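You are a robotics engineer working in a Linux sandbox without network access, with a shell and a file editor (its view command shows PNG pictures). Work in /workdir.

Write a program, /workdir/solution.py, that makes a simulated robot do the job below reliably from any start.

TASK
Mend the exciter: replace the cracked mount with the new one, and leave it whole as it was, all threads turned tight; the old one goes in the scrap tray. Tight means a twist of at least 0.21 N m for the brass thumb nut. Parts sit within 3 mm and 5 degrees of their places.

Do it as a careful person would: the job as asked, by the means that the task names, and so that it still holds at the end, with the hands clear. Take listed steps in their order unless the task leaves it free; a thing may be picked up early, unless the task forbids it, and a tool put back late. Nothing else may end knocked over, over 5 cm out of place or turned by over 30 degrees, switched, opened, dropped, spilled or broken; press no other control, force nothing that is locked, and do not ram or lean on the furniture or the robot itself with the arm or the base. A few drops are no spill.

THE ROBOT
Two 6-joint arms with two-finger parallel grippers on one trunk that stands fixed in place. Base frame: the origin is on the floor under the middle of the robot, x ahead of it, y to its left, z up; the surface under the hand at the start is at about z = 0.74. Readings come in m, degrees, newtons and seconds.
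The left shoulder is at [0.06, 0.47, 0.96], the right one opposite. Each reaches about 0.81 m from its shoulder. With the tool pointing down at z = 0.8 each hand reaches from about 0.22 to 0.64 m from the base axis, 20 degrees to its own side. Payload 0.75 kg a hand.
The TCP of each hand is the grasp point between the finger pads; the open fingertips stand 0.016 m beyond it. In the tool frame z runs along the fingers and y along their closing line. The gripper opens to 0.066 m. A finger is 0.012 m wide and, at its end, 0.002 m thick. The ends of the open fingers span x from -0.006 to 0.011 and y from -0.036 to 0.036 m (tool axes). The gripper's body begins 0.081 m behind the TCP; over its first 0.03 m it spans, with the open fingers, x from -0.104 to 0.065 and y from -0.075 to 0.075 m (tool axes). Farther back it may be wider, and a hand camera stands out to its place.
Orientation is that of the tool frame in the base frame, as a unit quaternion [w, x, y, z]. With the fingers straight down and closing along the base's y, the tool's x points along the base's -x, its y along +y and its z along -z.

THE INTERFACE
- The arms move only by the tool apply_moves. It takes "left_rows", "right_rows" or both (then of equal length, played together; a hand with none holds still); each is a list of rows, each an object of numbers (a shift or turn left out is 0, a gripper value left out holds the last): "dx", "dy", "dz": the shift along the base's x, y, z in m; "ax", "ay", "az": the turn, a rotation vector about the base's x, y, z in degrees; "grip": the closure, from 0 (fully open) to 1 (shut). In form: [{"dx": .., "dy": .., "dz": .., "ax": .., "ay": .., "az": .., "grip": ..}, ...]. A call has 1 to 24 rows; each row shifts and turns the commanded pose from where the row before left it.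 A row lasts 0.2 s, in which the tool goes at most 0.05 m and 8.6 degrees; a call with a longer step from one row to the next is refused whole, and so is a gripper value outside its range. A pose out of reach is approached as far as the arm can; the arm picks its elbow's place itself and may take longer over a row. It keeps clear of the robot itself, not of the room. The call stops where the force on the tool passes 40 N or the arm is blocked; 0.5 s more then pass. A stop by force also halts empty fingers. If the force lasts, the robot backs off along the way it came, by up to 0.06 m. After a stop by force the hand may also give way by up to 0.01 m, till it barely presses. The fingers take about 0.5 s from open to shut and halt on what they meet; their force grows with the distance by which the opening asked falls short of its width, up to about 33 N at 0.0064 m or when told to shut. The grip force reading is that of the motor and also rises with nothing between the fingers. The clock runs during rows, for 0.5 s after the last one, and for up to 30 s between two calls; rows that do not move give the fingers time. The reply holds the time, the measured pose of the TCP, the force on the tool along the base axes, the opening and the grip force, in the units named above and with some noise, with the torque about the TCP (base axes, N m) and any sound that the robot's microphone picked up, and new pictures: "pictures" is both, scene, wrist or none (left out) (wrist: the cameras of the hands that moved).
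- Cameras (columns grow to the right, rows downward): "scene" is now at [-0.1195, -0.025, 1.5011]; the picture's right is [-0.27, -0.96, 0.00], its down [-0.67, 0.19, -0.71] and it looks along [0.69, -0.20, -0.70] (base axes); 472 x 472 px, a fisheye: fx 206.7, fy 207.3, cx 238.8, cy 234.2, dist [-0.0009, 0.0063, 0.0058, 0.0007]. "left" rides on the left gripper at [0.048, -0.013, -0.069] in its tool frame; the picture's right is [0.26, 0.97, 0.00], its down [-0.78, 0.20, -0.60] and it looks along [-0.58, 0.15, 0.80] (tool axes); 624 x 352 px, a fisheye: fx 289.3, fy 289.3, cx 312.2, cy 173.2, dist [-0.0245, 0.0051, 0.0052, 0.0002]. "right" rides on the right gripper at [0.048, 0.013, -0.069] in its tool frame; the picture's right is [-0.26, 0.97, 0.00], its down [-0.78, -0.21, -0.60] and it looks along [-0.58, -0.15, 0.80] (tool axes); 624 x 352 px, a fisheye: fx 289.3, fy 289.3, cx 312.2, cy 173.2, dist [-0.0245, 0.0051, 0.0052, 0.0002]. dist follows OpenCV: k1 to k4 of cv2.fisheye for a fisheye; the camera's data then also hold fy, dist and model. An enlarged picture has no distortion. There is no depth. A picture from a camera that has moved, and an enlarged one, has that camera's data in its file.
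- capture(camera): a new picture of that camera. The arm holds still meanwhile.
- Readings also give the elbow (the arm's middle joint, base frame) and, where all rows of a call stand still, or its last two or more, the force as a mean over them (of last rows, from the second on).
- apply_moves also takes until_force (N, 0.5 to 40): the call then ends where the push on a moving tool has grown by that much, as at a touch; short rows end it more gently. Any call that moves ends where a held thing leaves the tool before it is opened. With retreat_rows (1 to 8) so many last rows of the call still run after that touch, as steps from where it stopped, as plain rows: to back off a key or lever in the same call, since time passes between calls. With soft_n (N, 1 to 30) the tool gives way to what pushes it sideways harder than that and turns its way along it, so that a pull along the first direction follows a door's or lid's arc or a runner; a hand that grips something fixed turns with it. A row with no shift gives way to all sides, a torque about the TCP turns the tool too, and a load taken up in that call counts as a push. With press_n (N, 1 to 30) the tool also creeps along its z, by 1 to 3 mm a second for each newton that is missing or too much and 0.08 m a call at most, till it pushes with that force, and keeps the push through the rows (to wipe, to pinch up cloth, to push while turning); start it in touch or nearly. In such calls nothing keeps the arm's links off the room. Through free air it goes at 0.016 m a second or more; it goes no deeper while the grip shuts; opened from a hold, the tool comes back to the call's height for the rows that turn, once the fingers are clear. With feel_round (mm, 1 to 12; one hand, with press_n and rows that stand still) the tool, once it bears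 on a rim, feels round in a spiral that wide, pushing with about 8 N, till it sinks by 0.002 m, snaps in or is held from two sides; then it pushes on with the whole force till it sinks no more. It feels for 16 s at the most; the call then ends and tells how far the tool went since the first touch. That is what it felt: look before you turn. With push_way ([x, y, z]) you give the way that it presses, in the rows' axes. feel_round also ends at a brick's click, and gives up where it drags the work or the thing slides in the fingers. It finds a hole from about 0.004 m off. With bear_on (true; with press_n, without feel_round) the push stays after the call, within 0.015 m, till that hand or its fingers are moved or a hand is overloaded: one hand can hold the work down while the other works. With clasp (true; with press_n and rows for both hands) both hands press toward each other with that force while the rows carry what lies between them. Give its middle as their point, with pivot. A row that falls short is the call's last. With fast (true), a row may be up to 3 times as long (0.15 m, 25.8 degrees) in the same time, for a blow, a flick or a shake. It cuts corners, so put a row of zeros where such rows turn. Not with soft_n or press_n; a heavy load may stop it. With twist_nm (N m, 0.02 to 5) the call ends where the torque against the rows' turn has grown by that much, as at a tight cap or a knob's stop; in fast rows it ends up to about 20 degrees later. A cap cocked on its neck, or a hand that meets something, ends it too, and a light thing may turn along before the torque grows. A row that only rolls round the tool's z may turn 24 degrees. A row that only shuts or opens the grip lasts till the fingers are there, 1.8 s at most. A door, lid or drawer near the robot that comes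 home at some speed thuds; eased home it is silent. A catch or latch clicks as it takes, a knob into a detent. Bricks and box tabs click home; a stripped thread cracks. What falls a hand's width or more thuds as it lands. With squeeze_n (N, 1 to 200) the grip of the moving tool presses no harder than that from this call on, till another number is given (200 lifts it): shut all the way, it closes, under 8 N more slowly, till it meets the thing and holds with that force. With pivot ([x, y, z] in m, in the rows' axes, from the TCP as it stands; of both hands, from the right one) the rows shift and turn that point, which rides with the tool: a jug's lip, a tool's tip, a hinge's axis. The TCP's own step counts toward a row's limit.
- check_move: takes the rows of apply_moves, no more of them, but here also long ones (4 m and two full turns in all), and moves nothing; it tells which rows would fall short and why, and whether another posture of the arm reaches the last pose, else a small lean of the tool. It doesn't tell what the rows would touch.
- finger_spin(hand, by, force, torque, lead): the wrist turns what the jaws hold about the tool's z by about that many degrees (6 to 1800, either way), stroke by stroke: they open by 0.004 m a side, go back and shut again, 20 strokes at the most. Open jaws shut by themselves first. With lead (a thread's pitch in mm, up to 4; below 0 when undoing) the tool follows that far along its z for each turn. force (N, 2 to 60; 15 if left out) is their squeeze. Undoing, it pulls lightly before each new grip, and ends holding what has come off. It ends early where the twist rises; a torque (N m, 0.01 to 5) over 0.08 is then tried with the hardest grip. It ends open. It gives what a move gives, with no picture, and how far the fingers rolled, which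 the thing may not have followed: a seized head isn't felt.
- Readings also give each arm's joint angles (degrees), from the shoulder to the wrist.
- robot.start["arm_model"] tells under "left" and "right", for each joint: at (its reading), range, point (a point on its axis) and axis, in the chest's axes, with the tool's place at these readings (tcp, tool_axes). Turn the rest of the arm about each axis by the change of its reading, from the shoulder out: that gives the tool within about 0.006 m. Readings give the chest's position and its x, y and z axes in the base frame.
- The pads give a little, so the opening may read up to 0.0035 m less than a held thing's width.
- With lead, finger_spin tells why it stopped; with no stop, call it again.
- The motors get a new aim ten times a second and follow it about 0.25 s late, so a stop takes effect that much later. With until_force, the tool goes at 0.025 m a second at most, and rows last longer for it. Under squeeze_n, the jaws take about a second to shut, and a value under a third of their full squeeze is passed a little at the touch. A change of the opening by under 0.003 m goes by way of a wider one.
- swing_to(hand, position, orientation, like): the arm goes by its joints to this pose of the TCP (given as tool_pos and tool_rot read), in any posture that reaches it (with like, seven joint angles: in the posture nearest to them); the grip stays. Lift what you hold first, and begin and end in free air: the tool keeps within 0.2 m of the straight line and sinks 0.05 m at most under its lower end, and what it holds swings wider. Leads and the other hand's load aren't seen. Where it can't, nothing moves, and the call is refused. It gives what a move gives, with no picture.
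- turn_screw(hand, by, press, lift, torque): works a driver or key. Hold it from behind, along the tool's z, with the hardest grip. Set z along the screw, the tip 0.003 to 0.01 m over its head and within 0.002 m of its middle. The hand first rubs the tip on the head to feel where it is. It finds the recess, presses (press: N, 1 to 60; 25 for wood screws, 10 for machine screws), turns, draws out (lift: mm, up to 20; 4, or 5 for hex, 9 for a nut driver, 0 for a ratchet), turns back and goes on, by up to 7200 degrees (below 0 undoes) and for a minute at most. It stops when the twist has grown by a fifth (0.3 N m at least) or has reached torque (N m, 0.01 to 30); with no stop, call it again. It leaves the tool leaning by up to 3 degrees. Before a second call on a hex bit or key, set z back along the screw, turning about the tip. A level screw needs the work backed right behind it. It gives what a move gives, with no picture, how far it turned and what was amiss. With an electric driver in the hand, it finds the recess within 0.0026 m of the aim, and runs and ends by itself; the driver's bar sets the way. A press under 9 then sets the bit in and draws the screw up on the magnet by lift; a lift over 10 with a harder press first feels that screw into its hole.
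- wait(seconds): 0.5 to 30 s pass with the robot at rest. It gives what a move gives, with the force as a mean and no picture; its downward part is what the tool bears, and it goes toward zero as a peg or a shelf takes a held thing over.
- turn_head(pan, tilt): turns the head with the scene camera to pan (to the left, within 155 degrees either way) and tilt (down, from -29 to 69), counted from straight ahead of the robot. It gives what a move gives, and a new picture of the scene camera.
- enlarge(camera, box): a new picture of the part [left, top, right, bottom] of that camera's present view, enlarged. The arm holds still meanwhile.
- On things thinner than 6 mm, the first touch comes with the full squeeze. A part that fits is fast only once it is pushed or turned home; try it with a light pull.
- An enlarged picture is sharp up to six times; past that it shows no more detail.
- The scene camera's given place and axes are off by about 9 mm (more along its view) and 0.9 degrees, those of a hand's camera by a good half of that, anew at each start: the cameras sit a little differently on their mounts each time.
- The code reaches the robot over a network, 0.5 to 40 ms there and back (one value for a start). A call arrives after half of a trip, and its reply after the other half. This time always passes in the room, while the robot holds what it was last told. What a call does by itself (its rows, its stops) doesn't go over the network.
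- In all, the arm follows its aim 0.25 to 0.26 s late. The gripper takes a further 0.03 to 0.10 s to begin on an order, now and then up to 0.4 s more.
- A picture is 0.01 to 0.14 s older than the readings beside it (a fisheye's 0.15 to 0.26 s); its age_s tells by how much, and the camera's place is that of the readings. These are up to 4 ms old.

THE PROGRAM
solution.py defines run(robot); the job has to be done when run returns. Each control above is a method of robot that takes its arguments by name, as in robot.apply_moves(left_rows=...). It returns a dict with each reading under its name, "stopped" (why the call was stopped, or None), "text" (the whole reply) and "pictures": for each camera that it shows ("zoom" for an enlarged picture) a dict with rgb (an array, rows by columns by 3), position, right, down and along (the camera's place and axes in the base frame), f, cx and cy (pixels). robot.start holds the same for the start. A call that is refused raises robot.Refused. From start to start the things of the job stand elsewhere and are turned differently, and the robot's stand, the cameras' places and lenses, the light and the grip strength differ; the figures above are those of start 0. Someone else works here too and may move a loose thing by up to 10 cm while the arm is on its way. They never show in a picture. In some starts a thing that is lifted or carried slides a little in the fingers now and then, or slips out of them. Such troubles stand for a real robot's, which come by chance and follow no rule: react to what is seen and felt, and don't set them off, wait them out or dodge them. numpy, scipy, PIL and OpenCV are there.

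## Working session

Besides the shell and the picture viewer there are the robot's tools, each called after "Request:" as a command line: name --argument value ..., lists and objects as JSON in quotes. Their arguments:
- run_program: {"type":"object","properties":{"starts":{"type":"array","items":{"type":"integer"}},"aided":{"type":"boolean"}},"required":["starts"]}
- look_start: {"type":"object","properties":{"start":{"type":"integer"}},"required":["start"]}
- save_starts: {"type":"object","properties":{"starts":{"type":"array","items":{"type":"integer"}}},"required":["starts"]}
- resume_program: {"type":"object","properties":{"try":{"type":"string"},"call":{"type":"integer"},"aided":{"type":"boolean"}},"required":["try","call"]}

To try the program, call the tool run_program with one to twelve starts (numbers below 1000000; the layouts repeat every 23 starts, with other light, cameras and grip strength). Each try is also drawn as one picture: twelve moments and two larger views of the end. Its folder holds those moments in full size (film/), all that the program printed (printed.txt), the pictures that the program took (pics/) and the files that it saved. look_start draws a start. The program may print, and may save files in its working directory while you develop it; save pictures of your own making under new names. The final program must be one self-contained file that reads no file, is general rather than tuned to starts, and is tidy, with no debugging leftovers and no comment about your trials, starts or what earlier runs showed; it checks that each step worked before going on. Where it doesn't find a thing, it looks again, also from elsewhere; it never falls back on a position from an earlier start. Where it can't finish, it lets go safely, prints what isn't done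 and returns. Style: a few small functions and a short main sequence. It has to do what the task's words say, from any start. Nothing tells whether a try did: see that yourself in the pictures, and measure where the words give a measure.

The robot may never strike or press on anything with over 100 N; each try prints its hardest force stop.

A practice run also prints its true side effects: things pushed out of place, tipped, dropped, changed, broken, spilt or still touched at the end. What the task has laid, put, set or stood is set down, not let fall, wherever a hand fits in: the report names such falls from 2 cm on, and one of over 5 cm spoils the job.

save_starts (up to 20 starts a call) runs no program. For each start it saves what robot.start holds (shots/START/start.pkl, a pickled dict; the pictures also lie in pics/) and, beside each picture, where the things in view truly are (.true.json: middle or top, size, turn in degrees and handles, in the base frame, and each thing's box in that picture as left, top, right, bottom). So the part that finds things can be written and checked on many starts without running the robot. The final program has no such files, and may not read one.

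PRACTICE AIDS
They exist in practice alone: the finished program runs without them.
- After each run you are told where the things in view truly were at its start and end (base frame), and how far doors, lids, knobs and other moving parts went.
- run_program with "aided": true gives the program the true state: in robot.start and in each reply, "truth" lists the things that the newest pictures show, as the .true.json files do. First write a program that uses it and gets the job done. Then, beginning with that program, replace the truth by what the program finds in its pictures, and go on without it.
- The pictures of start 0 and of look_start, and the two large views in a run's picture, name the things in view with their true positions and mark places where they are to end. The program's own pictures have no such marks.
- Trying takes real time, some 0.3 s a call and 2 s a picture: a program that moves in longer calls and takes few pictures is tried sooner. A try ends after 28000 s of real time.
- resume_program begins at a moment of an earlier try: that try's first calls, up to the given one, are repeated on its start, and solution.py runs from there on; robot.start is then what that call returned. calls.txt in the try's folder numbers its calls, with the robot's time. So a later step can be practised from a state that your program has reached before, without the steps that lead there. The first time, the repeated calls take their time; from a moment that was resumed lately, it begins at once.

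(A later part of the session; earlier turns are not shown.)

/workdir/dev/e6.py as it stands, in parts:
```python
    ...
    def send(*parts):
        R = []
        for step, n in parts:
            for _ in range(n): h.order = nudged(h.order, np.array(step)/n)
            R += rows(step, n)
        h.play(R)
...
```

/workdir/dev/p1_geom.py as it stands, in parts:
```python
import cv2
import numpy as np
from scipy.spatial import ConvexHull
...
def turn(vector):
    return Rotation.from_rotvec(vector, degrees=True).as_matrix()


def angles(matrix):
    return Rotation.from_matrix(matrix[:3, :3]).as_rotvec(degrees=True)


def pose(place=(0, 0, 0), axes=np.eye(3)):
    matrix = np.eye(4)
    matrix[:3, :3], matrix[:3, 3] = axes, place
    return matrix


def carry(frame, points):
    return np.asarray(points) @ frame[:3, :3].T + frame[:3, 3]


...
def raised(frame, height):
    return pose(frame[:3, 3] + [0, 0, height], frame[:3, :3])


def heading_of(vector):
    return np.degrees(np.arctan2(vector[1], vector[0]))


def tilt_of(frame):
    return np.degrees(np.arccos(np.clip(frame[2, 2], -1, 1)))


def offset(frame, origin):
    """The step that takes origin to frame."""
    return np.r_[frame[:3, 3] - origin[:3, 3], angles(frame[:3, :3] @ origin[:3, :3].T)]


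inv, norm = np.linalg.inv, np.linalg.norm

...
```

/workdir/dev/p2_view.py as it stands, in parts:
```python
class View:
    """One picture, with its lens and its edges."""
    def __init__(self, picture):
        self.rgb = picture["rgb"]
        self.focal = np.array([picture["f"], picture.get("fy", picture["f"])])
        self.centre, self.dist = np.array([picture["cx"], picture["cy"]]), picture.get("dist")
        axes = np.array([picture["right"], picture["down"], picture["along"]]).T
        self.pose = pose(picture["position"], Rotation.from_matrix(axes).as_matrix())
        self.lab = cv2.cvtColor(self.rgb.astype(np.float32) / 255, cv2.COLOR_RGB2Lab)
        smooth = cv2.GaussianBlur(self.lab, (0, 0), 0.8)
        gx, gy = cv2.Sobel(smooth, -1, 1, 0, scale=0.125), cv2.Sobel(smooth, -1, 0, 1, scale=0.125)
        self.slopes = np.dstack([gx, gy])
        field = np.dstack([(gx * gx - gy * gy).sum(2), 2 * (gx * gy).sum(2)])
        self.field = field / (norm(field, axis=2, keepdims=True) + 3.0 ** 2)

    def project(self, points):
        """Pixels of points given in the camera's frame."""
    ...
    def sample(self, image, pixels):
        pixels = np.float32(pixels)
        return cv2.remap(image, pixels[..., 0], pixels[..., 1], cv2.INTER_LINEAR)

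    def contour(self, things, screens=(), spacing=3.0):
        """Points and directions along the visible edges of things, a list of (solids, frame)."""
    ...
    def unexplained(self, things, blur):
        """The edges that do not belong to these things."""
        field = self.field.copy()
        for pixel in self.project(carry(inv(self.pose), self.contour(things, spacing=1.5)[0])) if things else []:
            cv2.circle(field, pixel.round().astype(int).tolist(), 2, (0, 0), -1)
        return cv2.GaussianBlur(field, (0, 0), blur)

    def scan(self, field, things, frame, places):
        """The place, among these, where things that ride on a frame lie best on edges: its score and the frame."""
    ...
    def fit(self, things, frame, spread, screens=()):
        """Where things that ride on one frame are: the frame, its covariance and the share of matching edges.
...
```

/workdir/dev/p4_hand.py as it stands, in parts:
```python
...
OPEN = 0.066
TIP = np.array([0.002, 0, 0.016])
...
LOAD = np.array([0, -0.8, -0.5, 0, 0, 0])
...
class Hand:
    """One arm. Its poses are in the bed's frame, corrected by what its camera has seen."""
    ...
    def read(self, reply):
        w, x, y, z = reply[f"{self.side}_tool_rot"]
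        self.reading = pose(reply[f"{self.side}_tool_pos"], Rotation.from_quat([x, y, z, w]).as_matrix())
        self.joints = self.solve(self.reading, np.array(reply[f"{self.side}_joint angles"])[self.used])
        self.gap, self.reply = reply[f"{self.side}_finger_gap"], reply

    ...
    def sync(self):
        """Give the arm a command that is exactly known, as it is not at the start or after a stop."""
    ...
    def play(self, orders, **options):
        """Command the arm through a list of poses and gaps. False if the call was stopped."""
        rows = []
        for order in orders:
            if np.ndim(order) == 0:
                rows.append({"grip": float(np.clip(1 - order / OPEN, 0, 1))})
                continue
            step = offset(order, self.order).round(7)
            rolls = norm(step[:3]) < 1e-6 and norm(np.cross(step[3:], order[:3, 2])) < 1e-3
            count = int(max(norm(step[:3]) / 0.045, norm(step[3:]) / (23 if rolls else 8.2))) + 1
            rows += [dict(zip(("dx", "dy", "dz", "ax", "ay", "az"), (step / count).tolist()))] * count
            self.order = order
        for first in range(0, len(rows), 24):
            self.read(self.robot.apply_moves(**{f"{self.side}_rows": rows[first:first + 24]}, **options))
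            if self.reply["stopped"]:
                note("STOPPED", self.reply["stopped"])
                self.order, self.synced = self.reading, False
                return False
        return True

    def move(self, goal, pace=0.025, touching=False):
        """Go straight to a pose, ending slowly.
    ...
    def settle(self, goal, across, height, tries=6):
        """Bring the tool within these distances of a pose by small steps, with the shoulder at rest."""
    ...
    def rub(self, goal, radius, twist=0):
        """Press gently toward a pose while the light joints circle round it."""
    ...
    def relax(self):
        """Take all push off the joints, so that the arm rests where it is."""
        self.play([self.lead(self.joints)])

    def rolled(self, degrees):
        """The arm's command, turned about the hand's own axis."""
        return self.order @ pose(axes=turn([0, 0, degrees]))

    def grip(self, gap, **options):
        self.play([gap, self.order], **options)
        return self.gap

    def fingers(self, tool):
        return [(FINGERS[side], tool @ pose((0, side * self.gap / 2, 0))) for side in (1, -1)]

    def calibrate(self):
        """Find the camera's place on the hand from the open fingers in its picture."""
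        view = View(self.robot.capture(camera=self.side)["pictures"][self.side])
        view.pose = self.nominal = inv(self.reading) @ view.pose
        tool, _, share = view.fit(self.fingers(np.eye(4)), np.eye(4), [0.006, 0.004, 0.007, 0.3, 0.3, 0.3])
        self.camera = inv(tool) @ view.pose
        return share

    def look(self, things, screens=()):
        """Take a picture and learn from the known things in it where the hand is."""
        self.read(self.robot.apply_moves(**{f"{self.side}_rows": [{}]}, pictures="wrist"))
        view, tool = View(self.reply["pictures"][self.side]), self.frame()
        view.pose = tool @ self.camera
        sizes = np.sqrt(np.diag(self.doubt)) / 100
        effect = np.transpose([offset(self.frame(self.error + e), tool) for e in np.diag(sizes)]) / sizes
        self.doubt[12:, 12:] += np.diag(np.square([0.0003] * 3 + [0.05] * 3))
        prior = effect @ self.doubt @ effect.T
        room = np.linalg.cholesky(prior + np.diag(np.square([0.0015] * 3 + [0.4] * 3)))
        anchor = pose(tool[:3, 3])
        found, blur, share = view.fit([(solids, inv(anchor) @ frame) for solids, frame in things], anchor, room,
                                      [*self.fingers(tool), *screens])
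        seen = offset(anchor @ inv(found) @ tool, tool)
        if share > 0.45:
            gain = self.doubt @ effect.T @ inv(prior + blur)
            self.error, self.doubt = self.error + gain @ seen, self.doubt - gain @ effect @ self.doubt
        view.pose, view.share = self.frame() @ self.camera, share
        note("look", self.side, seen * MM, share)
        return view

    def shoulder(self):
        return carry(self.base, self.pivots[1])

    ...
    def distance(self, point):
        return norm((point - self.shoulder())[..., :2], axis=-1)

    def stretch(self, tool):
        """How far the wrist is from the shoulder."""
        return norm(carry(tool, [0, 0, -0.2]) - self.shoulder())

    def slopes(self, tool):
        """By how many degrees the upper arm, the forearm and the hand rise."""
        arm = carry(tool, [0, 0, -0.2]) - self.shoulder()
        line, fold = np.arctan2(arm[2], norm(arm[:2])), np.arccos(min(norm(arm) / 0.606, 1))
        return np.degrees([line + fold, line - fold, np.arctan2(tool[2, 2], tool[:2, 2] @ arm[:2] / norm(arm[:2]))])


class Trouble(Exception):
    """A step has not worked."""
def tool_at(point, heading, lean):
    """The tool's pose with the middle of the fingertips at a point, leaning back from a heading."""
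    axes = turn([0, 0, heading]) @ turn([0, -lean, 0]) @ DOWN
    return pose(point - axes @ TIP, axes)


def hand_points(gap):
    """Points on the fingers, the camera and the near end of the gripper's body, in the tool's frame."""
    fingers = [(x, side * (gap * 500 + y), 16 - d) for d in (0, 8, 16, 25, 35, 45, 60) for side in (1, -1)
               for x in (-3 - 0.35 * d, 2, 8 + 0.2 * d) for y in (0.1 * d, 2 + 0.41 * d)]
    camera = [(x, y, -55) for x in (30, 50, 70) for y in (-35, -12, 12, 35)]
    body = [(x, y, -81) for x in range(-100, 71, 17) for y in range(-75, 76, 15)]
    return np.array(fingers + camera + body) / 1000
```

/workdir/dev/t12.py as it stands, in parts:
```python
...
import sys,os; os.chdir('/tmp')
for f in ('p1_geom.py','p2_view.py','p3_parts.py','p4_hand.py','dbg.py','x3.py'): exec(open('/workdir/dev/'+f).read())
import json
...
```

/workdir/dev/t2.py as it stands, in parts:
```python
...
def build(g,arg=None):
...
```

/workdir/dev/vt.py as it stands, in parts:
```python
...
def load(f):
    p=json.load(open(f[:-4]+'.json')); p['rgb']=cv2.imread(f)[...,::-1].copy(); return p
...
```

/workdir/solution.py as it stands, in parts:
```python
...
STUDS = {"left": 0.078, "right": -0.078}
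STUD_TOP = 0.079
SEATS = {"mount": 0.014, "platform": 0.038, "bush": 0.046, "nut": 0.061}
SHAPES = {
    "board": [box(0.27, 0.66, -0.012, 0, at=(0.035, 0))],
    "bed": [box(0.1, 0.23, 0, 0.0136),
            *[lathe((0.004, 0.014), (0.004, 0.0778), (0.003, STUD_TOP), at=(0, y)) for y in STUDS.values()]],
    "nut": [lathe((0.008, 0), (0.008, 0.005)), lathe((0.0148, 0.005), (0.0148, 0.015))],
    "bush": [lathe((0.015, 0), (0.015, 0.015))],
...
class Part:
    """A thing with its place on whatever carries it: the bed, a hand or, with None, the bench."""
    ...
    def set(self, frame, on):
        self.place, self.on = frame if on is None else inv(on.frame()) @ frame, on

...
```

View /workdir/dev/m.png

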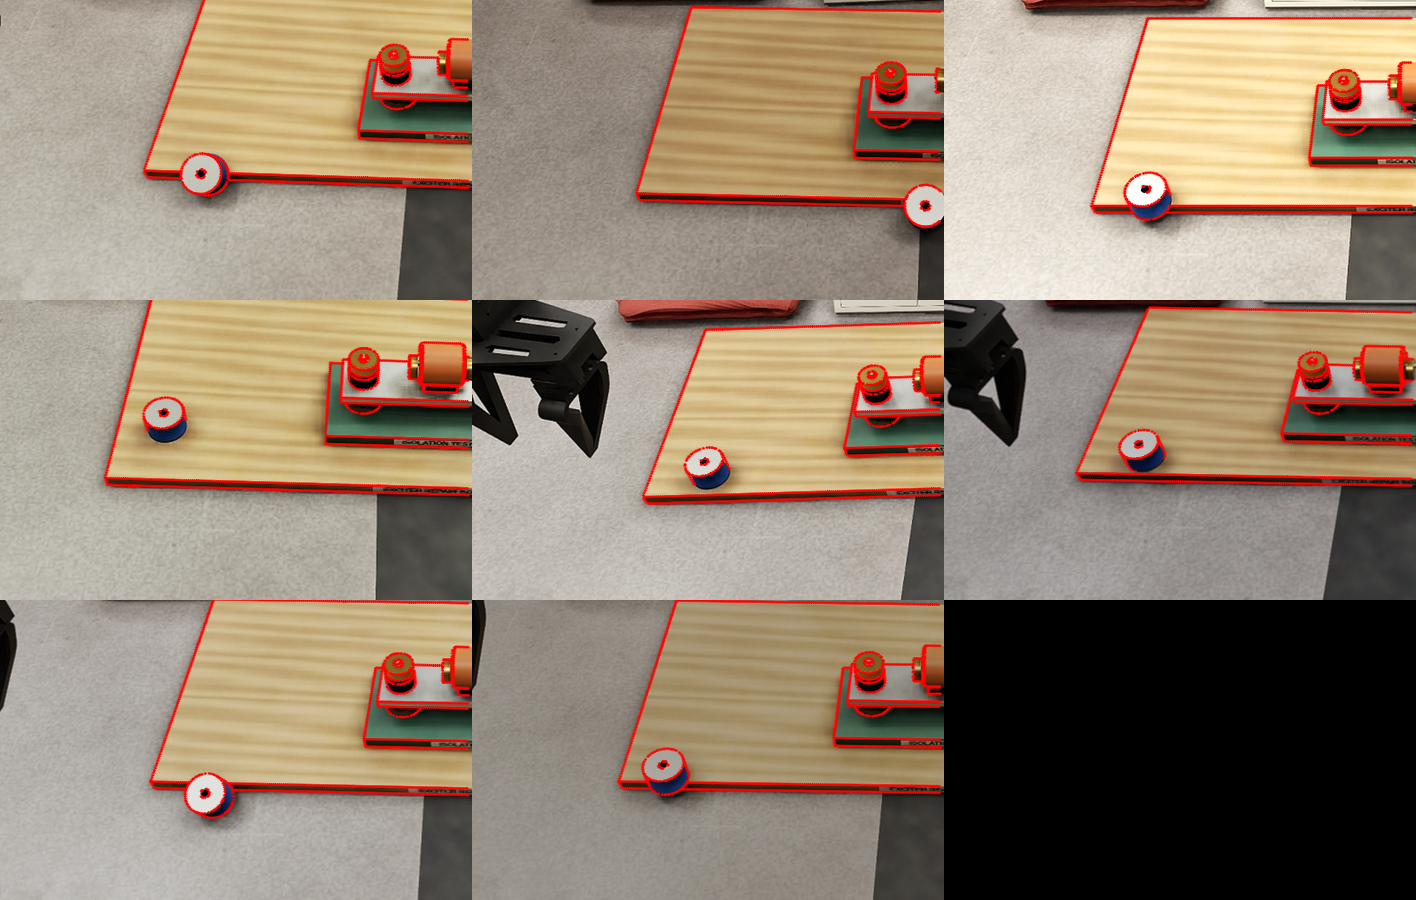

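```bash
cd /workdir/dev; cat > p5_scene.py <<'E'


# ---------------------------------------------------------------- what lies where

BOARD_TOP = 0.752
FLAT = np.array([0.003, 0.003, 0.0003, 0.05, 0.05, 1])
HELD = np.array([0.002, 0.002, 0.002, 3, 3, 1])
LOOSE = np.array([0.004, 0.004, 0.004, 6, 6, 3])
CLEAR = 0.11


class Lost(Trouble):
    """A thing is not where it was thought to be."""

    def __init__(self, part):
        super().__init__(f"the {part.name} is not where it was")
        self.part = part


def grid(centre, reach, step):
    xs, ys = (np.arange(-r, r + 1e-6, step) for r in reach)
    return np.array([(centre[0] + x, centre[1] + y, 0) for x in xs for y in ys])


def attitudes(kind):
    """The ways in which a thing may have come to rest on the level z = 0."""
    if kind not in ("nut", "bush", "mount"):
        return [pose(axes=turn([0, 0, heading])) for heading in range(-90, 90, 6)]
    corners = np.vstack([solid.ends[:, 0] for solid in SHAPES[kind]])
    tilts = [(0, 0), *[(25, heading) for heading in range(0, 360, 90)]]
    tilts += [(90, heading) for heading in range(0, 360 if kind == "nut" else 180, 30)] + [(180, 0)] * (kind == "nut")
    frames = [pose(axes=turn([0, 0, heading]) @ turn([0, tilt, 0])) for tilt, heading in tilts]
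    return [raised(frame, -carry(frame, corners)[:, 2].min()) for frame in frames]


def levelled(frame, height):
    return pose([*frame[:2, 3], height], turn([0, 0, heading_of(frame[:3, 0])]))


class Scene:
    """The two hands and the things on the bench, in the frame that the exciter's bed had at the start."""

    def __init__(self, robot):
        self.robot, self.head, self.wide = robot, pose((0, 0, -BOARD_TOP)), None
        self.hands = [Hand(robot, side, self.head) for side in STUDS]
        self.board, self.bed = Part("board", pose()), Part("bed", pose())
        self.platform = Part("platform", pose((0, 0, SEATS["platform"])), self.bed)
        self.mounts, self.bushes, self.nuts = (
            [Part(f"{side} {kind}", pose((0, y, SEATS[kind])), self.bed) for side, y in STUDS.items()]
            for kind in ("mount", "bush", "nut"))
        self.studs, self.tray, self.spare = Part("studs", pose(), self.bed), Part("tray", None), Part("new mount", None)
        self.parts = [self.board, self.bed, self.studs, self.platform, *self.mounts, *self.bushes, *self.nuts]

    def others(self, *parts):
        return [p for p in self.parts if p not in parts and p.on not in parts]

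    def group(self, part):
        """The shapes of a part and of what it carries, with their places on it."""
        return [(SHAPES[part.kind], pose())] + [(SHAPES[p.kind], p.place) for p in self.parts if p.on is part]

    def held(self, hand):
        return next((part for part in self.parts if part.on is hand), None)

    def ground(self, points, part):
        """The points, set down on whatever lies under them."""
        points = points * [1, 1, 0]
        heights, under = np.full(len(points), -0.012), self.others(part, self.studs)
        for level in (0, 0.004, *SEATS.values()):
            heights[np.min([p.distance(points + [0, 0, level - 0.001]) for p in under], 0) < 0] = level
        return points + heights[:, None] * [0, 0, 1]

    def travel(self, hand, goal):
        """Go to a pose over the top of everything."""
        part = self.held(hand)
        floor = CLEAR + (TIP[2] if part is None else hand.frame()[2, 3] - part.frame()[2, 3])
        if hand.frame()[2, 3] < floor - 0.01:
            hand.move(raised(hand.frame(), floor - hand.frame()[2, 3]))
        hand.sync()
        if goal[2, 3] < floor - 0.005:
            hand.move(raised(goal, floor - goal[2, 3]))
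        hand.move(goal)

    def clear(self, busy=None):
        """Move the empty hands, but for a busy one, out of the way and out of the head's view."""
        for hand in self.hands:
            side = np.sign(STUDS[hand.side])
            rest = hand.base @ tool_at([0.3, 0.4 * side, 1.0], -10 * side, 0)
            if hand is not busy and not self.held(hand) and norm(offset(rest, hand.frame())[:3]) > 0.03:
                hand.move(raised(hand.frame(), max(0.03, 0.15 - hand.frame()[2, 3])))
                hand.move(rest, pace=0.04)

    def look(self, hand, *unsure):
        """A picture from a hand, placed by the things whose places are known."""
        unsure = [*unsure, *[p for p in self.parts if isinstance(p.on, Hand)]]
        return hand.look([p.thing() for p in self.others(*unsure)], [p.thing() for p in unsure])

    def look_down(self, hand, point, *unsure):
        """A picture of a point from high above it, or from as near as the hand reaches."""
        bearing = hand.bearing(point)
        reach = np.clip(hand.distance(point) - 0.08, 0.3, 0.54)
        self.travel(hand, tool_at(hand.shoulder() * [1, 1, 0] + turn([0, 0, bearing]) @ [reach, 0, 0.16], bearing, 10))
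        return self.look(hand, *unsure)

    def use(self, hand):
        """Make room for a hand, which gets its bearings when it is first used."""
        self.clear(hand)
        if hand.camera is None:
            hand.calibrate()
            for x, y in ((0, 0), (0, 0.08), (0, -0.08), (-0.06, 0), (0.06, 0)):
                if self.look_down(hand, carry(self.bed.frame(), [x, y, 0])).share > 0.5:
                    return hand
            raise Trouble(f"the {hand.side} hand's camera does not show the exciter")
        return hand

    def locate(self, view, part, spread=None):
        """Bring a part's place up to date from a picture. False if it does not show there."""
        if spread is None:
            spread = HELD if isinstance(part.on, Hand) else FLAT if tilt_of(part.frame()) < 5 else LOOSE
        for width in (1, 2.5):
            screens = [*view.screens, *[p.thing() for p in self.others(part)]]
            frame, _, share = view.fit(self.group(part), part.frame(), spread * width, screens)
            note('  locate', part.name, offset(frame, part.frame()) * MM, '->', frame[:3, 3] * 1e3, share)  # DBG
            if share > 0.5:
                part.set(frame, part.on)
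                return True
        return False

    def watch(self, hand, *parts):
        """Look with a hand's camera and make sure that these parts are about where they were."""
        view = self.look(hand, *[part for part in parts if part is not self.bed])
        for part in parts:
            if not self.locate(view, part):
                shot(self, view, 'lost')  # DBG
                raise Lost(part)
        shot(self, view, parts[-1].kind)  # DBG
        return view

    def zoom(self, centre, reach):
        """An enlarged picture of a patch of the bench from the head."""
        corners = [(centre[0] + x, centre[1] + y, z) for x in (-reach[0], reach[0]) for y in (-reach[1], reach[1])
                   for z in (0, 0.05)]
        pixels = self.wide.project(carry(inv(self.head @ self.wide.pose), corners))
        pixels = pixels.clip(0, np.array(self.wide.rgb.shape[1::-1]) - 1).astype(int)
        picture = self.robot.enlarge(camera="scene", box=[*pixels.min(0).tolist(), *pixels.max(0).tolist()])
        view = View(picture["pictures"]["zoom"])
        view.pose = self.head @ view.pose
        return view

    def survey(self, centre, reach, *unsure):
        """An enlarged picture, placed by the things whose places are known."""
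        view = self.zoom(centre, reach)
        frame, _, share = view.fit([p.thing() for p in self.others(*unsure)], pose(), [0.002] * 3 + [0.2] * 3)
        if share > 0.5:
            view.pose = inv(frame) @ view.pose
        return view

    def find_exciter(self):
        """Find the exciter on its board, and count all places from its bed."""
        self.clear()
        for pan in (0, 25, -25):
            self.wide = View(self.robot.turn_head(pan=pan, tilt=50)["pictures"]["scene"])
            centre = turn([0, 0, pan]) @ [0.52, 0, 0]
            view = self.zoom(centre, (0.2, 0.48))
            field, places = view.unexplained([], 2), grid(centre, (0.2, 0.4), 0.007)
            frames = [pose(centre, turn([0, 0, heading])) for heading in range(-90, 90, 10)]
            frame = max((view.scan(field, self.group(self.bed), f, places) for f in frames), key=first)[1]
            frame, _, share = view.fit([p.thing() for p in self.parts], frame, [0.008, 0.008, 0.01, 1, 1, 4])
            note('exciter', frame[:3, 3] * 1e3, share)  # DBG
            if share > 0.6:
                eye = view.pose[:3, 3]
                level = pose(eye, turn(np.degrees(np.cross(frame[:3, 2], [0, 0, 1])))) @ pose(-eye) @ frame
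                for hand in self.hands:
                    hand.base = inv(level) @ self.head
                self.head = inv(frame) @ self.head
                return
        raise Trouble("the exciter is not to be seen")

    def seek(self, view, part, centre, reach):
        """The best match for a part in a patch of a picture: its share of edges and its frame."""
        known = [p.thing() for p in self.others(part)] + view.screens
        field, places = view.unexplained(known, view.focal[0] * 0.002 / norm(view.pose[:3, 3] - centre)), grid(centre, reach, 0.003)
        places, matches = self.ground(places, part), []
        guesses = [view.scan(field, self.group(part), pose(centre * [1, 1, 0]) @ a, places) for a in attitudes(part.kind)]
        for score, guess in sorted(guesses, key=first)[-4:]:
            frame, _, share = view.fit(self.group(part), guess, LOOSE, known)
            if tilt_of(frame) < 8:
                level = self.ground(frame[None, :3, 3], part)[0, 2]
                level = level if abs(level - frame[2, 3]) < 0.005 else frame[2, 3]
                frame, _, share = view.fit(self.group(part), levelled(frame, level), FLAT, known)
            note('  seek', part.name, score, share, frame[:3, 3] * 1e3, tilt_of(frame))  # DBG
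            matches.append((min(share, 3 * score), frame))
        return max(matches, key=first)

    def views(self, part):
        """Pictures in which to seek a part: round its last place and all over the board, from the head and a hand."""
        patches = [np.array([0, y, 0]) for y in (0.24, -0.24, 0)]
        if part.place is not None:
            patches.insert(0, part.frame()[:3, 3] * [1, 1, 0])
        self.clear()
        for centre in patches:
            yield self.survey(centre, (0.19, 0.17), part), centre, (0.17, 0.15)
        around = grid(patches[0], (0.05, 0.06), 0.1)
        for centre in [patches[0], *around, *grid((0.03, 0), (0.06, 0.24), 0.12)]:
            hand = min(self.hands, key=lambda hand: hand.distance(centre) - bool(self.held(hand)))
            yield self.look_down(self.use(hand), centre, part), centre, (0.08, 0.1)

    def find(self, part):
        """Seek a part until it shows."""
        for view, centre, reach in self.views(part):
            share, frame = self.seek(view, part, centre, reach)
            if share > 0.7:
                part.set(frame, None)
                self.parts += [part] * (part not in self.parts)
                shot(self, view, 'found')  # DBG
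                return
            shot(self, view, 'sought')  # DBG
        raise Trouble(f"the {part.name} is not to be seen")

    def cracked(self):
        """The one of the two mounts whose rubber is not the sound blue."""
        self.clear()
        view = self.survey(self.bed.frame()[:3, 3], (0.08, 0.14))
        blues = []
        for mount in self.mounts:
            facing = heading_of(view.pose[:3, 3] - mount.frame()[:3, 3])
            side = [turn([0, 0, facing + a]) @ [0.018, 0, z] for a in range(-50, 51, 10) for z in (0.004, 0.008, 0.012)]
            pixels = view.project(carry(inv(view.pose), mount.frame()[:3, 3] + np.array(side)))
            blues.append(-np.median(view.sample(view.lab, pixels[None])[..., 2]))
        note('blue', np.array(blues)); shot(self, view, 'mounts')  # DBG
        if np.ptp(blues) < 5:
            raise Trouble("the cracked mount cannot be told from the sound one")
        return self.mounts[np.argmin(blues)]
E
cat > p6_plan.py <<'E'


# ---------------------------------------------------------------- where to put things and how to hold them

GRIP_HEIGHT = {"nut": 0.005, "bush": 0.005, "mount": 0.013, "platform": 0.024}
WIDTH = {"nut": 0.03, "bush": 0.03, "mount": 0.04, "platform": 0.042}
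ROOM = 0.014
Plan = namedtuple("Plan", "cost hand lean take put", defaults=[None] * 4)


def grip_point(part, frame):
    return carry(frame, [0, 0, GRIP_HEIGHT[part.kind]])


def excess(value, limit, scale):
    return (np.maximum(value - limit, 0) / scale) ** 2


def stance(scene, hand, part, frame, lean, headings):
    """The cost and the heading of the best hold on a part at a frame: in easy reach and clear of other things."""
    point, points, options = grip_point(part, frame), hand_points(WIDTH[part.kind] + ROOM), []
    bearing = hand.bearing(point)
    if part.kind == "platform":
        headings = [heading_of(frame[:3, 0]) - 90 * np.sign(STUDS[hand.side])]
    for heading in bearing + np.arange(-60, 61, 15) if headings is None else headings:
        tool = tool_at(point, heading, lean)
        gaps = np.array([p.distance(carry(tool, points)).min() for p in scene.others(part)])
        cost = excess(0.012, gaps, 0.004).sum() + (((heading - bearing + 180) % 360 - 180) / 45) ** 2
        cost += excess(hand.stretch(raised(tool, max(0.03, CLEAR - point[2]))), 0.56, 0.007)
        cost += excess(np.diff(hand.slopes(tool))[1], -25, 4)
        options.append((cost, heading))
    return min(options)


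def plan(scene, part, start, end):
    """The best way for one hand to carry a part from one frame to another."""
    plans, tilt = [Plan(1e9)], tilt_of(start)
    sides = [(None, 0)] if tilt < 8 else [([heading_of(-start[:2, 2])], -tilt), ([heading_of(start[:2, 2])], tilt)]
    for hand in scene.hands:
        if hand.distance(np.array([start[:3, 3], end[:3, 3]])).max() > 0.7:
            continue
        for (headings, change), lean in product(sides, range(10 if tilt < 8 else -35, 36, 5)):
            if abs(lean + change) > 36:
                continue
            take = stance(scene, hand, part, start, lean, headings)
            put = stance(scene, hand, part, end, lean + change, None)
            cost = take[0] + put[0] + abs(lean - 18) / 5
            if part.kind == "platform":
                low, high = (hand.slopes(tool_at(grip_point(part, f), h[1], lean))[0] for f, h in ((start, take), (end, put)))
                cost += excess(high, low, 0.7)
            plans.append(Plan(cost, hand, lean, take[1], put[1]))
    return min(plans, key=first)


def free_places(scene, part, taken):
    """Places on the board with their cost: for each heading of the part, a grid of them."""
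    places, long = grid((0.03, 0), (0.11, 0.3), 0.01), part.kind == "platform"
    for heading in range(-75, 76, 15) if long else [0]:
        cost = 10 * norm(places - part.frame()[:3, 3], axis=1) + abs(heading) / 45 + excess(-0.05, places[:, 0], 0.02)
        for along in np.linspace(-0.08, 0.08, 5) if long else [0]:
            points = places + turn([0, 0, heading]) @ [0, along, 0.008]
            gaps = np.min([p.distance(points) for p in scene.others(part, scene.board) + taken], 0)
            off_board = (np.abs(points[:, :2] - [0.03, 0]) > [0.115, 0.301]).any(1)
            in_tray = scene.tray.distance(points * [1, 1, 0]) < 0.01
            cost += excess(0.06, gaps, 0.015) + 100 * (off_board | in_tray)
        yield heading, places, cost


def reach_costs(scene, part, heading, places):
    """What places cost in reach: for either hand, for both, and close to either.

    The platform has to go along the arc that the hand sweeps with its shoulder at rest.
    """
    if part.kind == "platform":
        wrists = [(hand, [0, 0.085 * np.sign(STUDS[hand.side]), 0]) for hand in scene.hands]
        return [((hand.distance(places + turn([0, 0, heading]) @ wrist) + 0.022
                  - hand.distance(carry(scene.bed.frame(), wrist))) / 0.008) ** 2 for hand, wrist in wrists]
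    far, near = ([excess(hand.distance(places), limit, 0.02) for hand in scene.hands] for limit in (0.58, 0.46))
    return [*far, sum(far), *near]


def parking(scene, part, onward, taken=()):
    """A free place on the board from where a part can later be carried on to a frame."""
    options = []
    for heading, places, cost in free_places(scene, part, list(taken)):
        for total in cost + np.array(reach_costs(scene, part, heading, places)):
            if total.min() < 100:
                place = pose(places[total.argmin()], turn([0, 0, heading]))
                carries = plan(scene, part, part.frame(), place).cost + plan(scene, part, place, onward).cost
                options.append((cost[total.argmin()] + carries, place))
    cost, place = min(options, key=first, default=(1e9, None))
    if cost > 1000:
        raise Trouble(f"there is no place within reach for the {part.name}")
    note('SPOT', part.name, cost, place[:2, 3] * 1e3, heading_of(place[:2, 0]))  # DBG
    return Part(part.name, place)
E
cat > p7_work.py <<'E'


# ---------------------------------------------------------------- carrying

def reach_for(scene, hand, part, goal):
    """Lower the open fingers round a part, to the pose that goal() gives once it has been seen from close by."""
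    hand.grip(WIDTH[part.kind] + ROOM, squeeze_n=200)
    above = 0.038 if part.kind == "platform" else 0.018
    scene.travel(hand, raised(goal(), above + 0.03))
    scene.watch(hand, part.on or part)
    hand.move(raised(goal(), above))
    scene.watch(hand, part.on or part)
    hand.settle(goal(), 0.002, 1)
    hand.move(goal(), pace=0.008)
    hand.settle(goal(), 0.0012, 0.002)
    st(hand, 'at')  # DBG


def grips(hand, part):
    return -0.008 < hand.gap - WIDTH[part.kind] < 0.003


def take(scene, part, end):
    """Pick a part up so that it can be put at a frame. Gives the plan for that."""
    way = plan(scene, part, part.frame(), end)
    note('PLAN', part.name, end[:3, 3] * 1e3, way.cost, way.hand and way.hand.side, *way[2:])  # DBG
    if way.cost > 500:
        raise Trouble(f"the {part.name} is out of reach")
    hand = scene.use(way.hand)
    reach_for(scene, hand, part, lambda: tool_at(grip_point(part, part.frame()), way.take, way.lean))
    hand.play([0, hand.order, hand.order])
    st(hand, 'shut')  # DBG
    if not grips(hand, part):
        raise Lost(part)
    part.set(part.frame(), hand)
    hand.load = LOAD.copy() if part.kind == "platform" else None
    hand.move(raised(hand.frame(), CLEAR - part.frame()[2, 3]), pace=0.012)
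    st(hand, 'lifted')  # DBG
    scene.watch(hand, part)
    if part.frame()[2, 3] < CLEAR - 0.015:
        raise Trouble(f"the {part.name} does not come up")
    return way


def holding(part, frame, heading):
    """The tool's pose that holds a part at a frame; a round part may be turned to suit the hand's heading."""
    tool = inv(part.place)
    if part.kind == "platform":
        return frame @ tool
    return pose(frame[:3, 3], turn([0, 0, heading - heading_of(-tool[:3, 0])])) @ tool


def let_go(hand, part):
    hand.load = None
    hand.relax()
    hand.grip(WIDTH[part.kind] + ROOM)
    hand.move(raised(hand.frame(), 0.045 if part.kind == "platform" else 0.03), pace=0.01)


def put(scene, part, place, heading):
    """Set the part in the hand down at a place on the board or in the tray."""
    hand = part.on
    if place.on:
        scene.travel(hand, raised(holding(part, place.frame(), heading), 0.06))
        scene.watch(hand, place.on, part)
        hand.move(raised(holding(part, place.frame(), heading), 0.02))
    else:
        scene.travel(hand, raised(holding(part, place.frame(), heading), 0.02))
    scene.watch(hand, part)
    hand.move(raised(holding(part, place.frame(), heading), -0.004), pace=0.006, touching=True)
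    st(hand, 'down'); note('  part', offset(part.frame(), place.frame())[:3] * 1e3, tilt_of(part.frame()))  # DBG
    if part.frame()[2, 3] > place.frame()[2, 3] + 0.008:
        raise Trouble(f"the {part.name} does not come down")
    part.set(levelled(part.frame(), place.frame()[2, 3]), None)
    let_go(hand, part)
    scene.watch(hand, part)


def shift(scene, part, place):
    put(scene, part, place, take(scene, part, place.frame()).put)


def bring(scene, part, end):
    """Where no hand can carry a part to a frame in one go, take it halfway first."""
    for _ in range(2):
        if plan(scene, part, part.frame(), end).cost > 25 or tilt_of(part.frame()) > 8:
            shift(scene, part, parking(scene, part, end))


def over_stud(scene, y, height=STUD_TOP):
    return scene.bed.frame() @ pose((0, y, height))


def take_off(scene, part, y):
    """Lay a part of the exciter aside on the board, leaving room there for the platform."""
    kept = [parking(scene, scene.platform, over_stud(scene, 0))] if part is not scene.platform else []
    shift(scene, part, parking(scene, part, over_stud(scene, y), kept))


def scrap(scene, part):
    place = Part(part.name, pose((0, 0, 0.004)), scene.tray)
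    bring(scene, part, place.frame())
    shift(scene, part, place)


def put_on(scene, part, y):
    """Put a part on the stud at y, or the platform on both."""
    seat = SEATS[part.kind] + THREAD * (part.kind == "nut")
    bring(scene, part, over_stud(scene, y))
    way = take(scene, part, over_stud(scene, y))
    hand = way.hand

    def goal(height):
        return holding(part, over_stud(scene, y, height), way.put)

    def miss(height):
        where(scene, hand, part, y)  # DBG
        return (inv(over_stud(scene, y, height)) @ part.frame())[:3, 3]

    scene.travel(hand, goal(STUD_TOP + 0.022))
    scene.watch(hand, scene.bed, part)
    for _ in range(4):
        hand.move(goal(STUD_TOP + 0.006))
        scene.watch(hand, scene.bed, part)
        hand.settle(goal(STUD_TOP + 0.004), 0.0008, 0.003)
        miss(STUD_TOP)  # DBG
        hand.move(goal(STUD_TOP - 0.006), pace=0.004, touching=True)
        for radius in (0.001, 0.002, 0.003):
            if miss(STUD_TOP)[2] < -0.0035:
                break
            hand.rub(goal(STUD_TOP - 0.006), radius, 600 * radius * (part.kind == "platform"))
        scene.watch(hand, scene.bed, part)
        if miss(STUD_TOP)[2] < -0.003 and norm(miss(STUD_TOP)[:2]) < 0.003:
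            break
    else:
        raise Trouble(f"the {part.name} does not go on")
    for _ in range(3):
        hand.move(goal(seat - 0.004), pace=0.006, touching=True)
        scene.watch(hand, scene.bed, part)
        if norm(miss(seat)) < 0.004:
            break
    else:
        raise Trouble(f"the {part.name} does not go down")
    part.place, part.on = pose((0, y, seat)), scene.bed
    let_go(hand, part)
    if abs(gauge(scene, hand, part) - seat) > 0.003:
        raise Lost(part)
    if part.kind != "nut":
        part.place = pose((0, y, seat))


def gauge(scene, hand, part):
    """Measure how high a part sits on its stud."""
    view, y = scene.look(hand, part), part.place[1, 3]
    for thing, spread in ((scene.bed, FLAT), (part, np.array([0.0004, 0.0004, 0.002, 0.3, 0.3, 0.1]))):
        if not scene.locate(view, thing, spread):
            shot(scene, view, 'lost')  # DBG
            raise Lost(thing)
    part.place = pose((0, y, part.place[2, 3]))
    note('  GAUGE', part.name, (part.place[2, 3] - SEATS[part.kind]) * 1e3); shot(scene, view, 'gauge')  # DBG
    return part.place[2, 3]


# ---------------------------------------------------------------- the thumb nuts

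THREAD = 0.0075
TWIST = 0.3


def nut_pose(scene, hand, nut):
    """The hand on a nut, leaning no more than its reach asks."""
    point = over_stud(scene, nut.place[1, 3], (SEATS["nut"] + nut.place[2, 3]) / 2 + 0.007)[:3, 3]
    low, bearing = point * [1, 1, 0] + [0, 0, 0.07], hand.bearing(point)
    lean = next((lean for lean in range(35) if hand.stretch(tool_at(low, bearing, lean)) < 0.56 + lean / 1500), 35)
    return tool_at(point, bearing, lean) @ pose((0.001, 0, 0))


def reach_nut(scene, nut):
    hand = scene.use(min(scene.hands, key=lambda hand: hand.distance(nut.frame()[:3, 3])))
    reach_for(scene, hand, nut, lambda: nut_pose(scene, hand, nut))
    return hand


def wind(hand, goal):
    """Open the fingers and roll them round to a pose."""
    if not hand.synced:
        hand.grip(0.04)
        hand.sync()
    hand.play([0.04, hand.rolled(angles(inv(hand.frame()) @ goal)[2])])


def stroke(hand, goal, degrees, squeeze):
    start = goal @ pose(axes=turn([0, 0, -degrees / 2]))
    wind(hand, start)
    hand.settle(start, 0.0025, 0.0025)
    hand.play([0, hand.rolled(degrees)], squeeze_n=squeeze)
    st(hand, '  stroke')  # DBG


def spin(scene, hand, nut, way):
    """Run a nut along its thread with a light grip, down or up, till it goes no farther."""
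    for _ in range(12):
        last, goal = nut.place[2, 3], nut_pose(scene, hand, nut)
        span = 100 if tilt_of(goal) > 164 else 72
        for _ in range(round(500 / span)):
            stroke(hand, goal, way * span, 10)
        wind(hand, goal)
        if (last - gauge(scene, hand, nut)) * way < 0.0005:
            break
    return nut.place[2, 3] - SEATS["nut"]


def unscrew(scene, nut):
    hand = reach_nut(scene, nut)
    stroke(hand, nut_pose(scene, hand, nut), -40, 200)
    if spin(scene, hand, nut, -1) < THREAD - 0.002:
        raise Trouble(f"the {nut.name} does not come undone")


def tighten(scene, nut):
    hand = reach_nut(scene, nut)
    if spin(scene, hand, nut, 1) > 0.002:
        raise Trouble(f"the {nut.name} does not run down")
    for _ in range(8):
        start = nut_pose(scene, hand, nut) @ pose(axes=turn([0, 0, -15]))
        wind(hand, start)
        hand.settle(start, 0.0015, 0.002)
        hand.grip(0, squeeze_n=200)
        st(hand, 'tight0')  # DBG
        stopped = not hand.play([hand.rolled(1.5 * step) for step in range(1, 21)], twist_nm=TWIST)
        st(hand, 'tight1')  # DBG
        if stopped:
            let_go(hand, nut)
            return gauge(scene, hand, nut)
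    raise Trouble(f"the {nut.name} does not get tight")


# ---------------------------------------------------------------- the job

def recover(scene):
    """After a step that failed: set down what is held, let go of all else and lift the hands."""
    for hand in scene.hands:
        part = scene.held(hand)
        if part and grips(hand, part):
            place = parking(scene, part, part.frame())
            put(scene, part, place, heading_of(-hand.frame()[:3, 0]))
        elif part:
            part.set(part.frame(), None)
            hand.load = None
        if hand.frame()[2, 3] < CLEAR + 0.04:
            hand.grip(min(max(hand.gap + 0.01, 0.04), OPEN))
            hand.move(raised(hand.frame(), CLEAR + 0.05 - hand.frame()[2, 3]))
        if part and part.frame()[2, 3] > 0.002:
            scene.find(part)


def attempt(scene, step, *things):
    """Do a step; where it fails, tidy up, seek what has been lost and try again."""
    trouble = None
    for _ in range(5):
        try:
            if trouble:
                recover(scene)
                if isinstance(trouble, Lost):
                    scene.find(trouble.part)
            return step(scene, *things)
        except (Trouble, scene.robot.Refused) as error:
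            trouble = error
            note('TROUBLE', step.__name__, str(error)); print('TROUBLE', step.__name__, str(error)[:90])  # DBG
    raise Trouble(trouble)


def steps(scene):
    """The job, step by step: what each one is, its function and what it works on."""
    yield "find the exciter", Scene.find_exciter
    for part in (scene.tray, scene.spare):
        yield f"find the {part.name}", Scene.find, part
    stacks = list(zip(STUDS.values(), scene.nuts, scene.bushes))
    for y, nut, bush in stacks[::-1]:
        yield f"undo the {nut.name}", unscrew, nut
        yield f"take off the {nut.name}", take_off, nut, y
        yield f"take off the {bush.name}", take_off, bush, y
    yield "take off the platform", take_off, scene.platform, 0
    old = yield "find the cracked mount", Scene.cracked
    y = old.place[1, 3]
    yield "put the cracked mount in the tray", scrap, old
    yield "put on the new mount", put_on, scene.spare, y
    yield "put on the platform", put_on, scene.platform, 0
    for y, nut, bush in stacks:
        yield f"put on the {bush.name}", put_on, bush, y
        yield f"put on the {nut.name}", put_on, nut, y
        yield f"tighten the {nut.name}", tighten, nut
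E
cat > dbg.py <<'E'


import pickle, os, time
np.set_printoptions(precision=4, suppress=True, linewidth=170)
MM = np.array([1e3, 1e3, 1e3, 1, 1, 1])
def fmt(a):
    if isinstance(a, np.ndarray): return '['+' '.join('%.1f' % x for x in a.ravel())+']'
    return '%.2f' % a if isinstance(a, float) else str(a)
_out = open('notes.txt', 'w', buffering=1)
def note(*a): _out.write(' '.join(map(fmt, a))+'\n')
class Log:
    def __init__(s, robot): s.r = robot; s.log = []; s.start = robot.start; s.Refused = robot.Refused
    def __getattr__(s, name):
        if name.startswith('__'): raise AttributeError(name)
        def f(**kw):
            out = getattr(s.r, name)(**kw)
            rec = {k: v for k, v in out.items() if k != 'pictures'}
            rec['pictures'] = {c: {a: b for a, b in p.items() if a != 'rgb'} for c, p in (out.get('pictures') or {}).items()}
            s.log.append((name, kw, rec))
            return out
        return f
    def save(s): pickle.dump(s.log, open('log.pkl', 'wb'))
def extra(o): return [l[:110] for l in o['text'].split('\n') if not l.startswith(('left', 'right', 'chest', 'head', 'clock', 'stops so far'))]
def st(h, tag=''):
    o = h.reply; note(tag, h.side[0], 'tip', carry(h.frame(), TIP)*1e3, 'z', h.frame()[:2, 2]*57.3, 'F', np.array(o[h.side+'_contact_force']), 'Tz', o[h.side+'_ft_torque'][2], 'gap', h.gap*1e3, o[h.side+'_gripper_force'], 'q6 %.1f t %.1f' % (h.joints[5], o['clock']), extra(o) or '')
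def where(scene, hand, part, y):
    local = inv(scene.bed.frame()) @ part.frame(); o = hand.reply
    line = ('  WHERE', (local[:3, 3] - [0, y, STUD_TOP])*1e3, local[:2, 2]*57.3, heading_of(local[:2, 0]), 'F', np.array(o[hand.side+'_contact_force']), 'gap', hand.gap*1e3, o['clock'])
    if o['clock'] != where.last: note(*line)
    where.last = o['clock']
where.last = 0
def shot(scene, v, tag):
    shot.n += 1; im = v.rgb[..., ::-1].copy(); note('  shot', shot.n)
    P, _ = v.contour([p.thing() for p in scene.parts], v.screens, spacing=5.0)
    for u in v.project(carry(inv(v.pose), P)): cv2.circle(im, tuple(int(x) for x in u*16), 10, (0, 0, 255), -1, cv2.LINE_AA, 4)
    cv2.imwrite(f's{shot.n:03}_{tag}.jpg', im, [cv2.IMWRITE_JPEG_QUALITY, 92])
shot.n = 0
def named(scene): return {p.name: p for p in scene.parts + [scene.tray, scene.spare]} | {h.side: h for h in scene.hands}
def dump(scene, k, result):
    N = named(scene); key = lambda o: next((n for n in N if N[n] is o), None)
    pickle.dump(dict(hands=[{a: b for a, b in h.__dict__.items() if a != 'robot'} | {'reply': {a: b for a, b in h.reply.items() if a != 'pictures'}} for h in scene.hands], parts={n: (p.place, key(p.on)) for n, p in N.items() if isinstance(p, Part)},
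                     known=[p.name for p in scene.parts], head=scene.head, wide=scene.wide.__dict__ | {'lab': 0, 'slopes': 0, 'field': 0}, k=k, result=key(result)), open(f'ck{k:02}.ck', 'wb'))
    note('CHECKPOINT', k, 'calls', len(scene.robot.log), 't', scene.robot.log[-1][2].get('clock'))
def undump(scene, D):
    N = named(scene)
    for h, d in zip(scene.hands, D['hands']): h.__dict__.update(d); h.read(scene.robot.start) if 'left_tool_pos' in scene.robot.start else 0
    for n, (place, on) in D['parts'].items(): N[n].place, N[n].on = place, N.get(on)
    scene.parts = [N[n] for n in D['known']]; scene.head = D['head']; scene.wide = View.__new__(View); scene.wide.__dict__.update(D['wide'])
    return N.get(D['result'])
def run(robot):
    import traceback
    r = Log(robot); D = None
    if RESUME: D = pickle.load(open(RESUME, 'rb')); r.start = dict(pickle.load(open('/workdir/shots/0/start.pkl', 'rb')), **robot.start)
    scene = Scene(r); job, result, old, k = steps(scene), None, None, 0
    try:
        if D: old = undump(scene, D); old0 = old and old.place; old = old or scene.mounts[0]
        while True:
            if D and k <= D['k'] and k and words == 'find the cracked mount': result = Part('left mount', pose((0, .078, 0))) if k < D['k'] else old
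            try: words, *step = job.send(result)
            except StopIteration: break
            k += 1
            if D and k <= D['k']: continue
            if k > STOP: break
            if D and words.startswith('put the cracked'): step[1] = result = old if k == D['k'] + 1 else result
            note('STEP', k, words); result = attempt(scene, *step); dump(scene, k, result)
        scene.clear(); print('all done')
    except Exception as e:
        print('FAILED', words, traceback.format_exc()[-250:]); note(traceback.format_exc())
    finally:
        r.save()
E
cat > build.sh <<'E'
#!/bin/bash
# build.sh [checkpoint file|-] [last step] [extra files]: development build
cd /workdir/dev; r=${1:--}; s=${2:-99}; shift; shift
{ cat p[0-9]_*.py dbg.py; echo "RESUME, STOP = '${r/#-/}', $s"; for f in "$@"; do cat $f; done; } > ../solution.py
python -m py_compile ../solution.py
E
python - <<'E'
s=open('p1_geom.py').read()
s=s.replace("import cv2\n","from collections import namedtuple\nfrom itertools import product\nfrom operator import itemgetter\n\nimport cv2\n",1)
s=s.replace("inv, norm = np.linalg.inv, np.linalg.norm","inv, norm, first = np.linalg.inv, np.linalg.norm, itemgetter(0)")
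open('p1_geom.py','w').write(s)
s=open('p2_view.py').read()
s=s.replace('''        self.rgb = picture["rgb"]
''','''        self.rgb, self.screens, self.share = picture["rgb"], [], 0
''')
open('p2_view.py','w').write(s)
s=open('p4_hand.py').read()
s=s.replace("view.pose, view.share = self.frame() @ self.camera, share","view.pose, view.screens, view.share = self.frame() @ self.camera, self.fingers(self.frame()), share")
s=s.replace("        for first in range(0, len(rows), 24):","        for row in range(0, len(rows), 24):").replace("rows[first:first + 24]","rows[row:row + 24]")
s=s.replace('''        view.pose = self.nominal = inv(self.reading) @ view.pose
''','''        view.pose = inv(self.reading) @ view.pose
''').replace('''        self.camera = inv(tool) @ view.pose
        return share
''','''        note('cal', self.side, share)
        if share < 0.5:
            raise Trouble(f"the {self.side} hand's camera does not show its fingers")
        self.camera = inv(tool) @ view.pose
''')
s=s.replace("    return pose(point - axes @ TIP, axes)","    return pose(np.subtract(point, axes @ TIP), axes)")
s='\n'.join(l+'  # DBG' if l.strip().startswith('note(') and not l.endswith('# DBG') else l for l in s.split('\n'))
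open('p4_hand.py','w').write(s)
E
./build.sh; wc -l ../solution.py
```

```text
1227 ../solution.py
```

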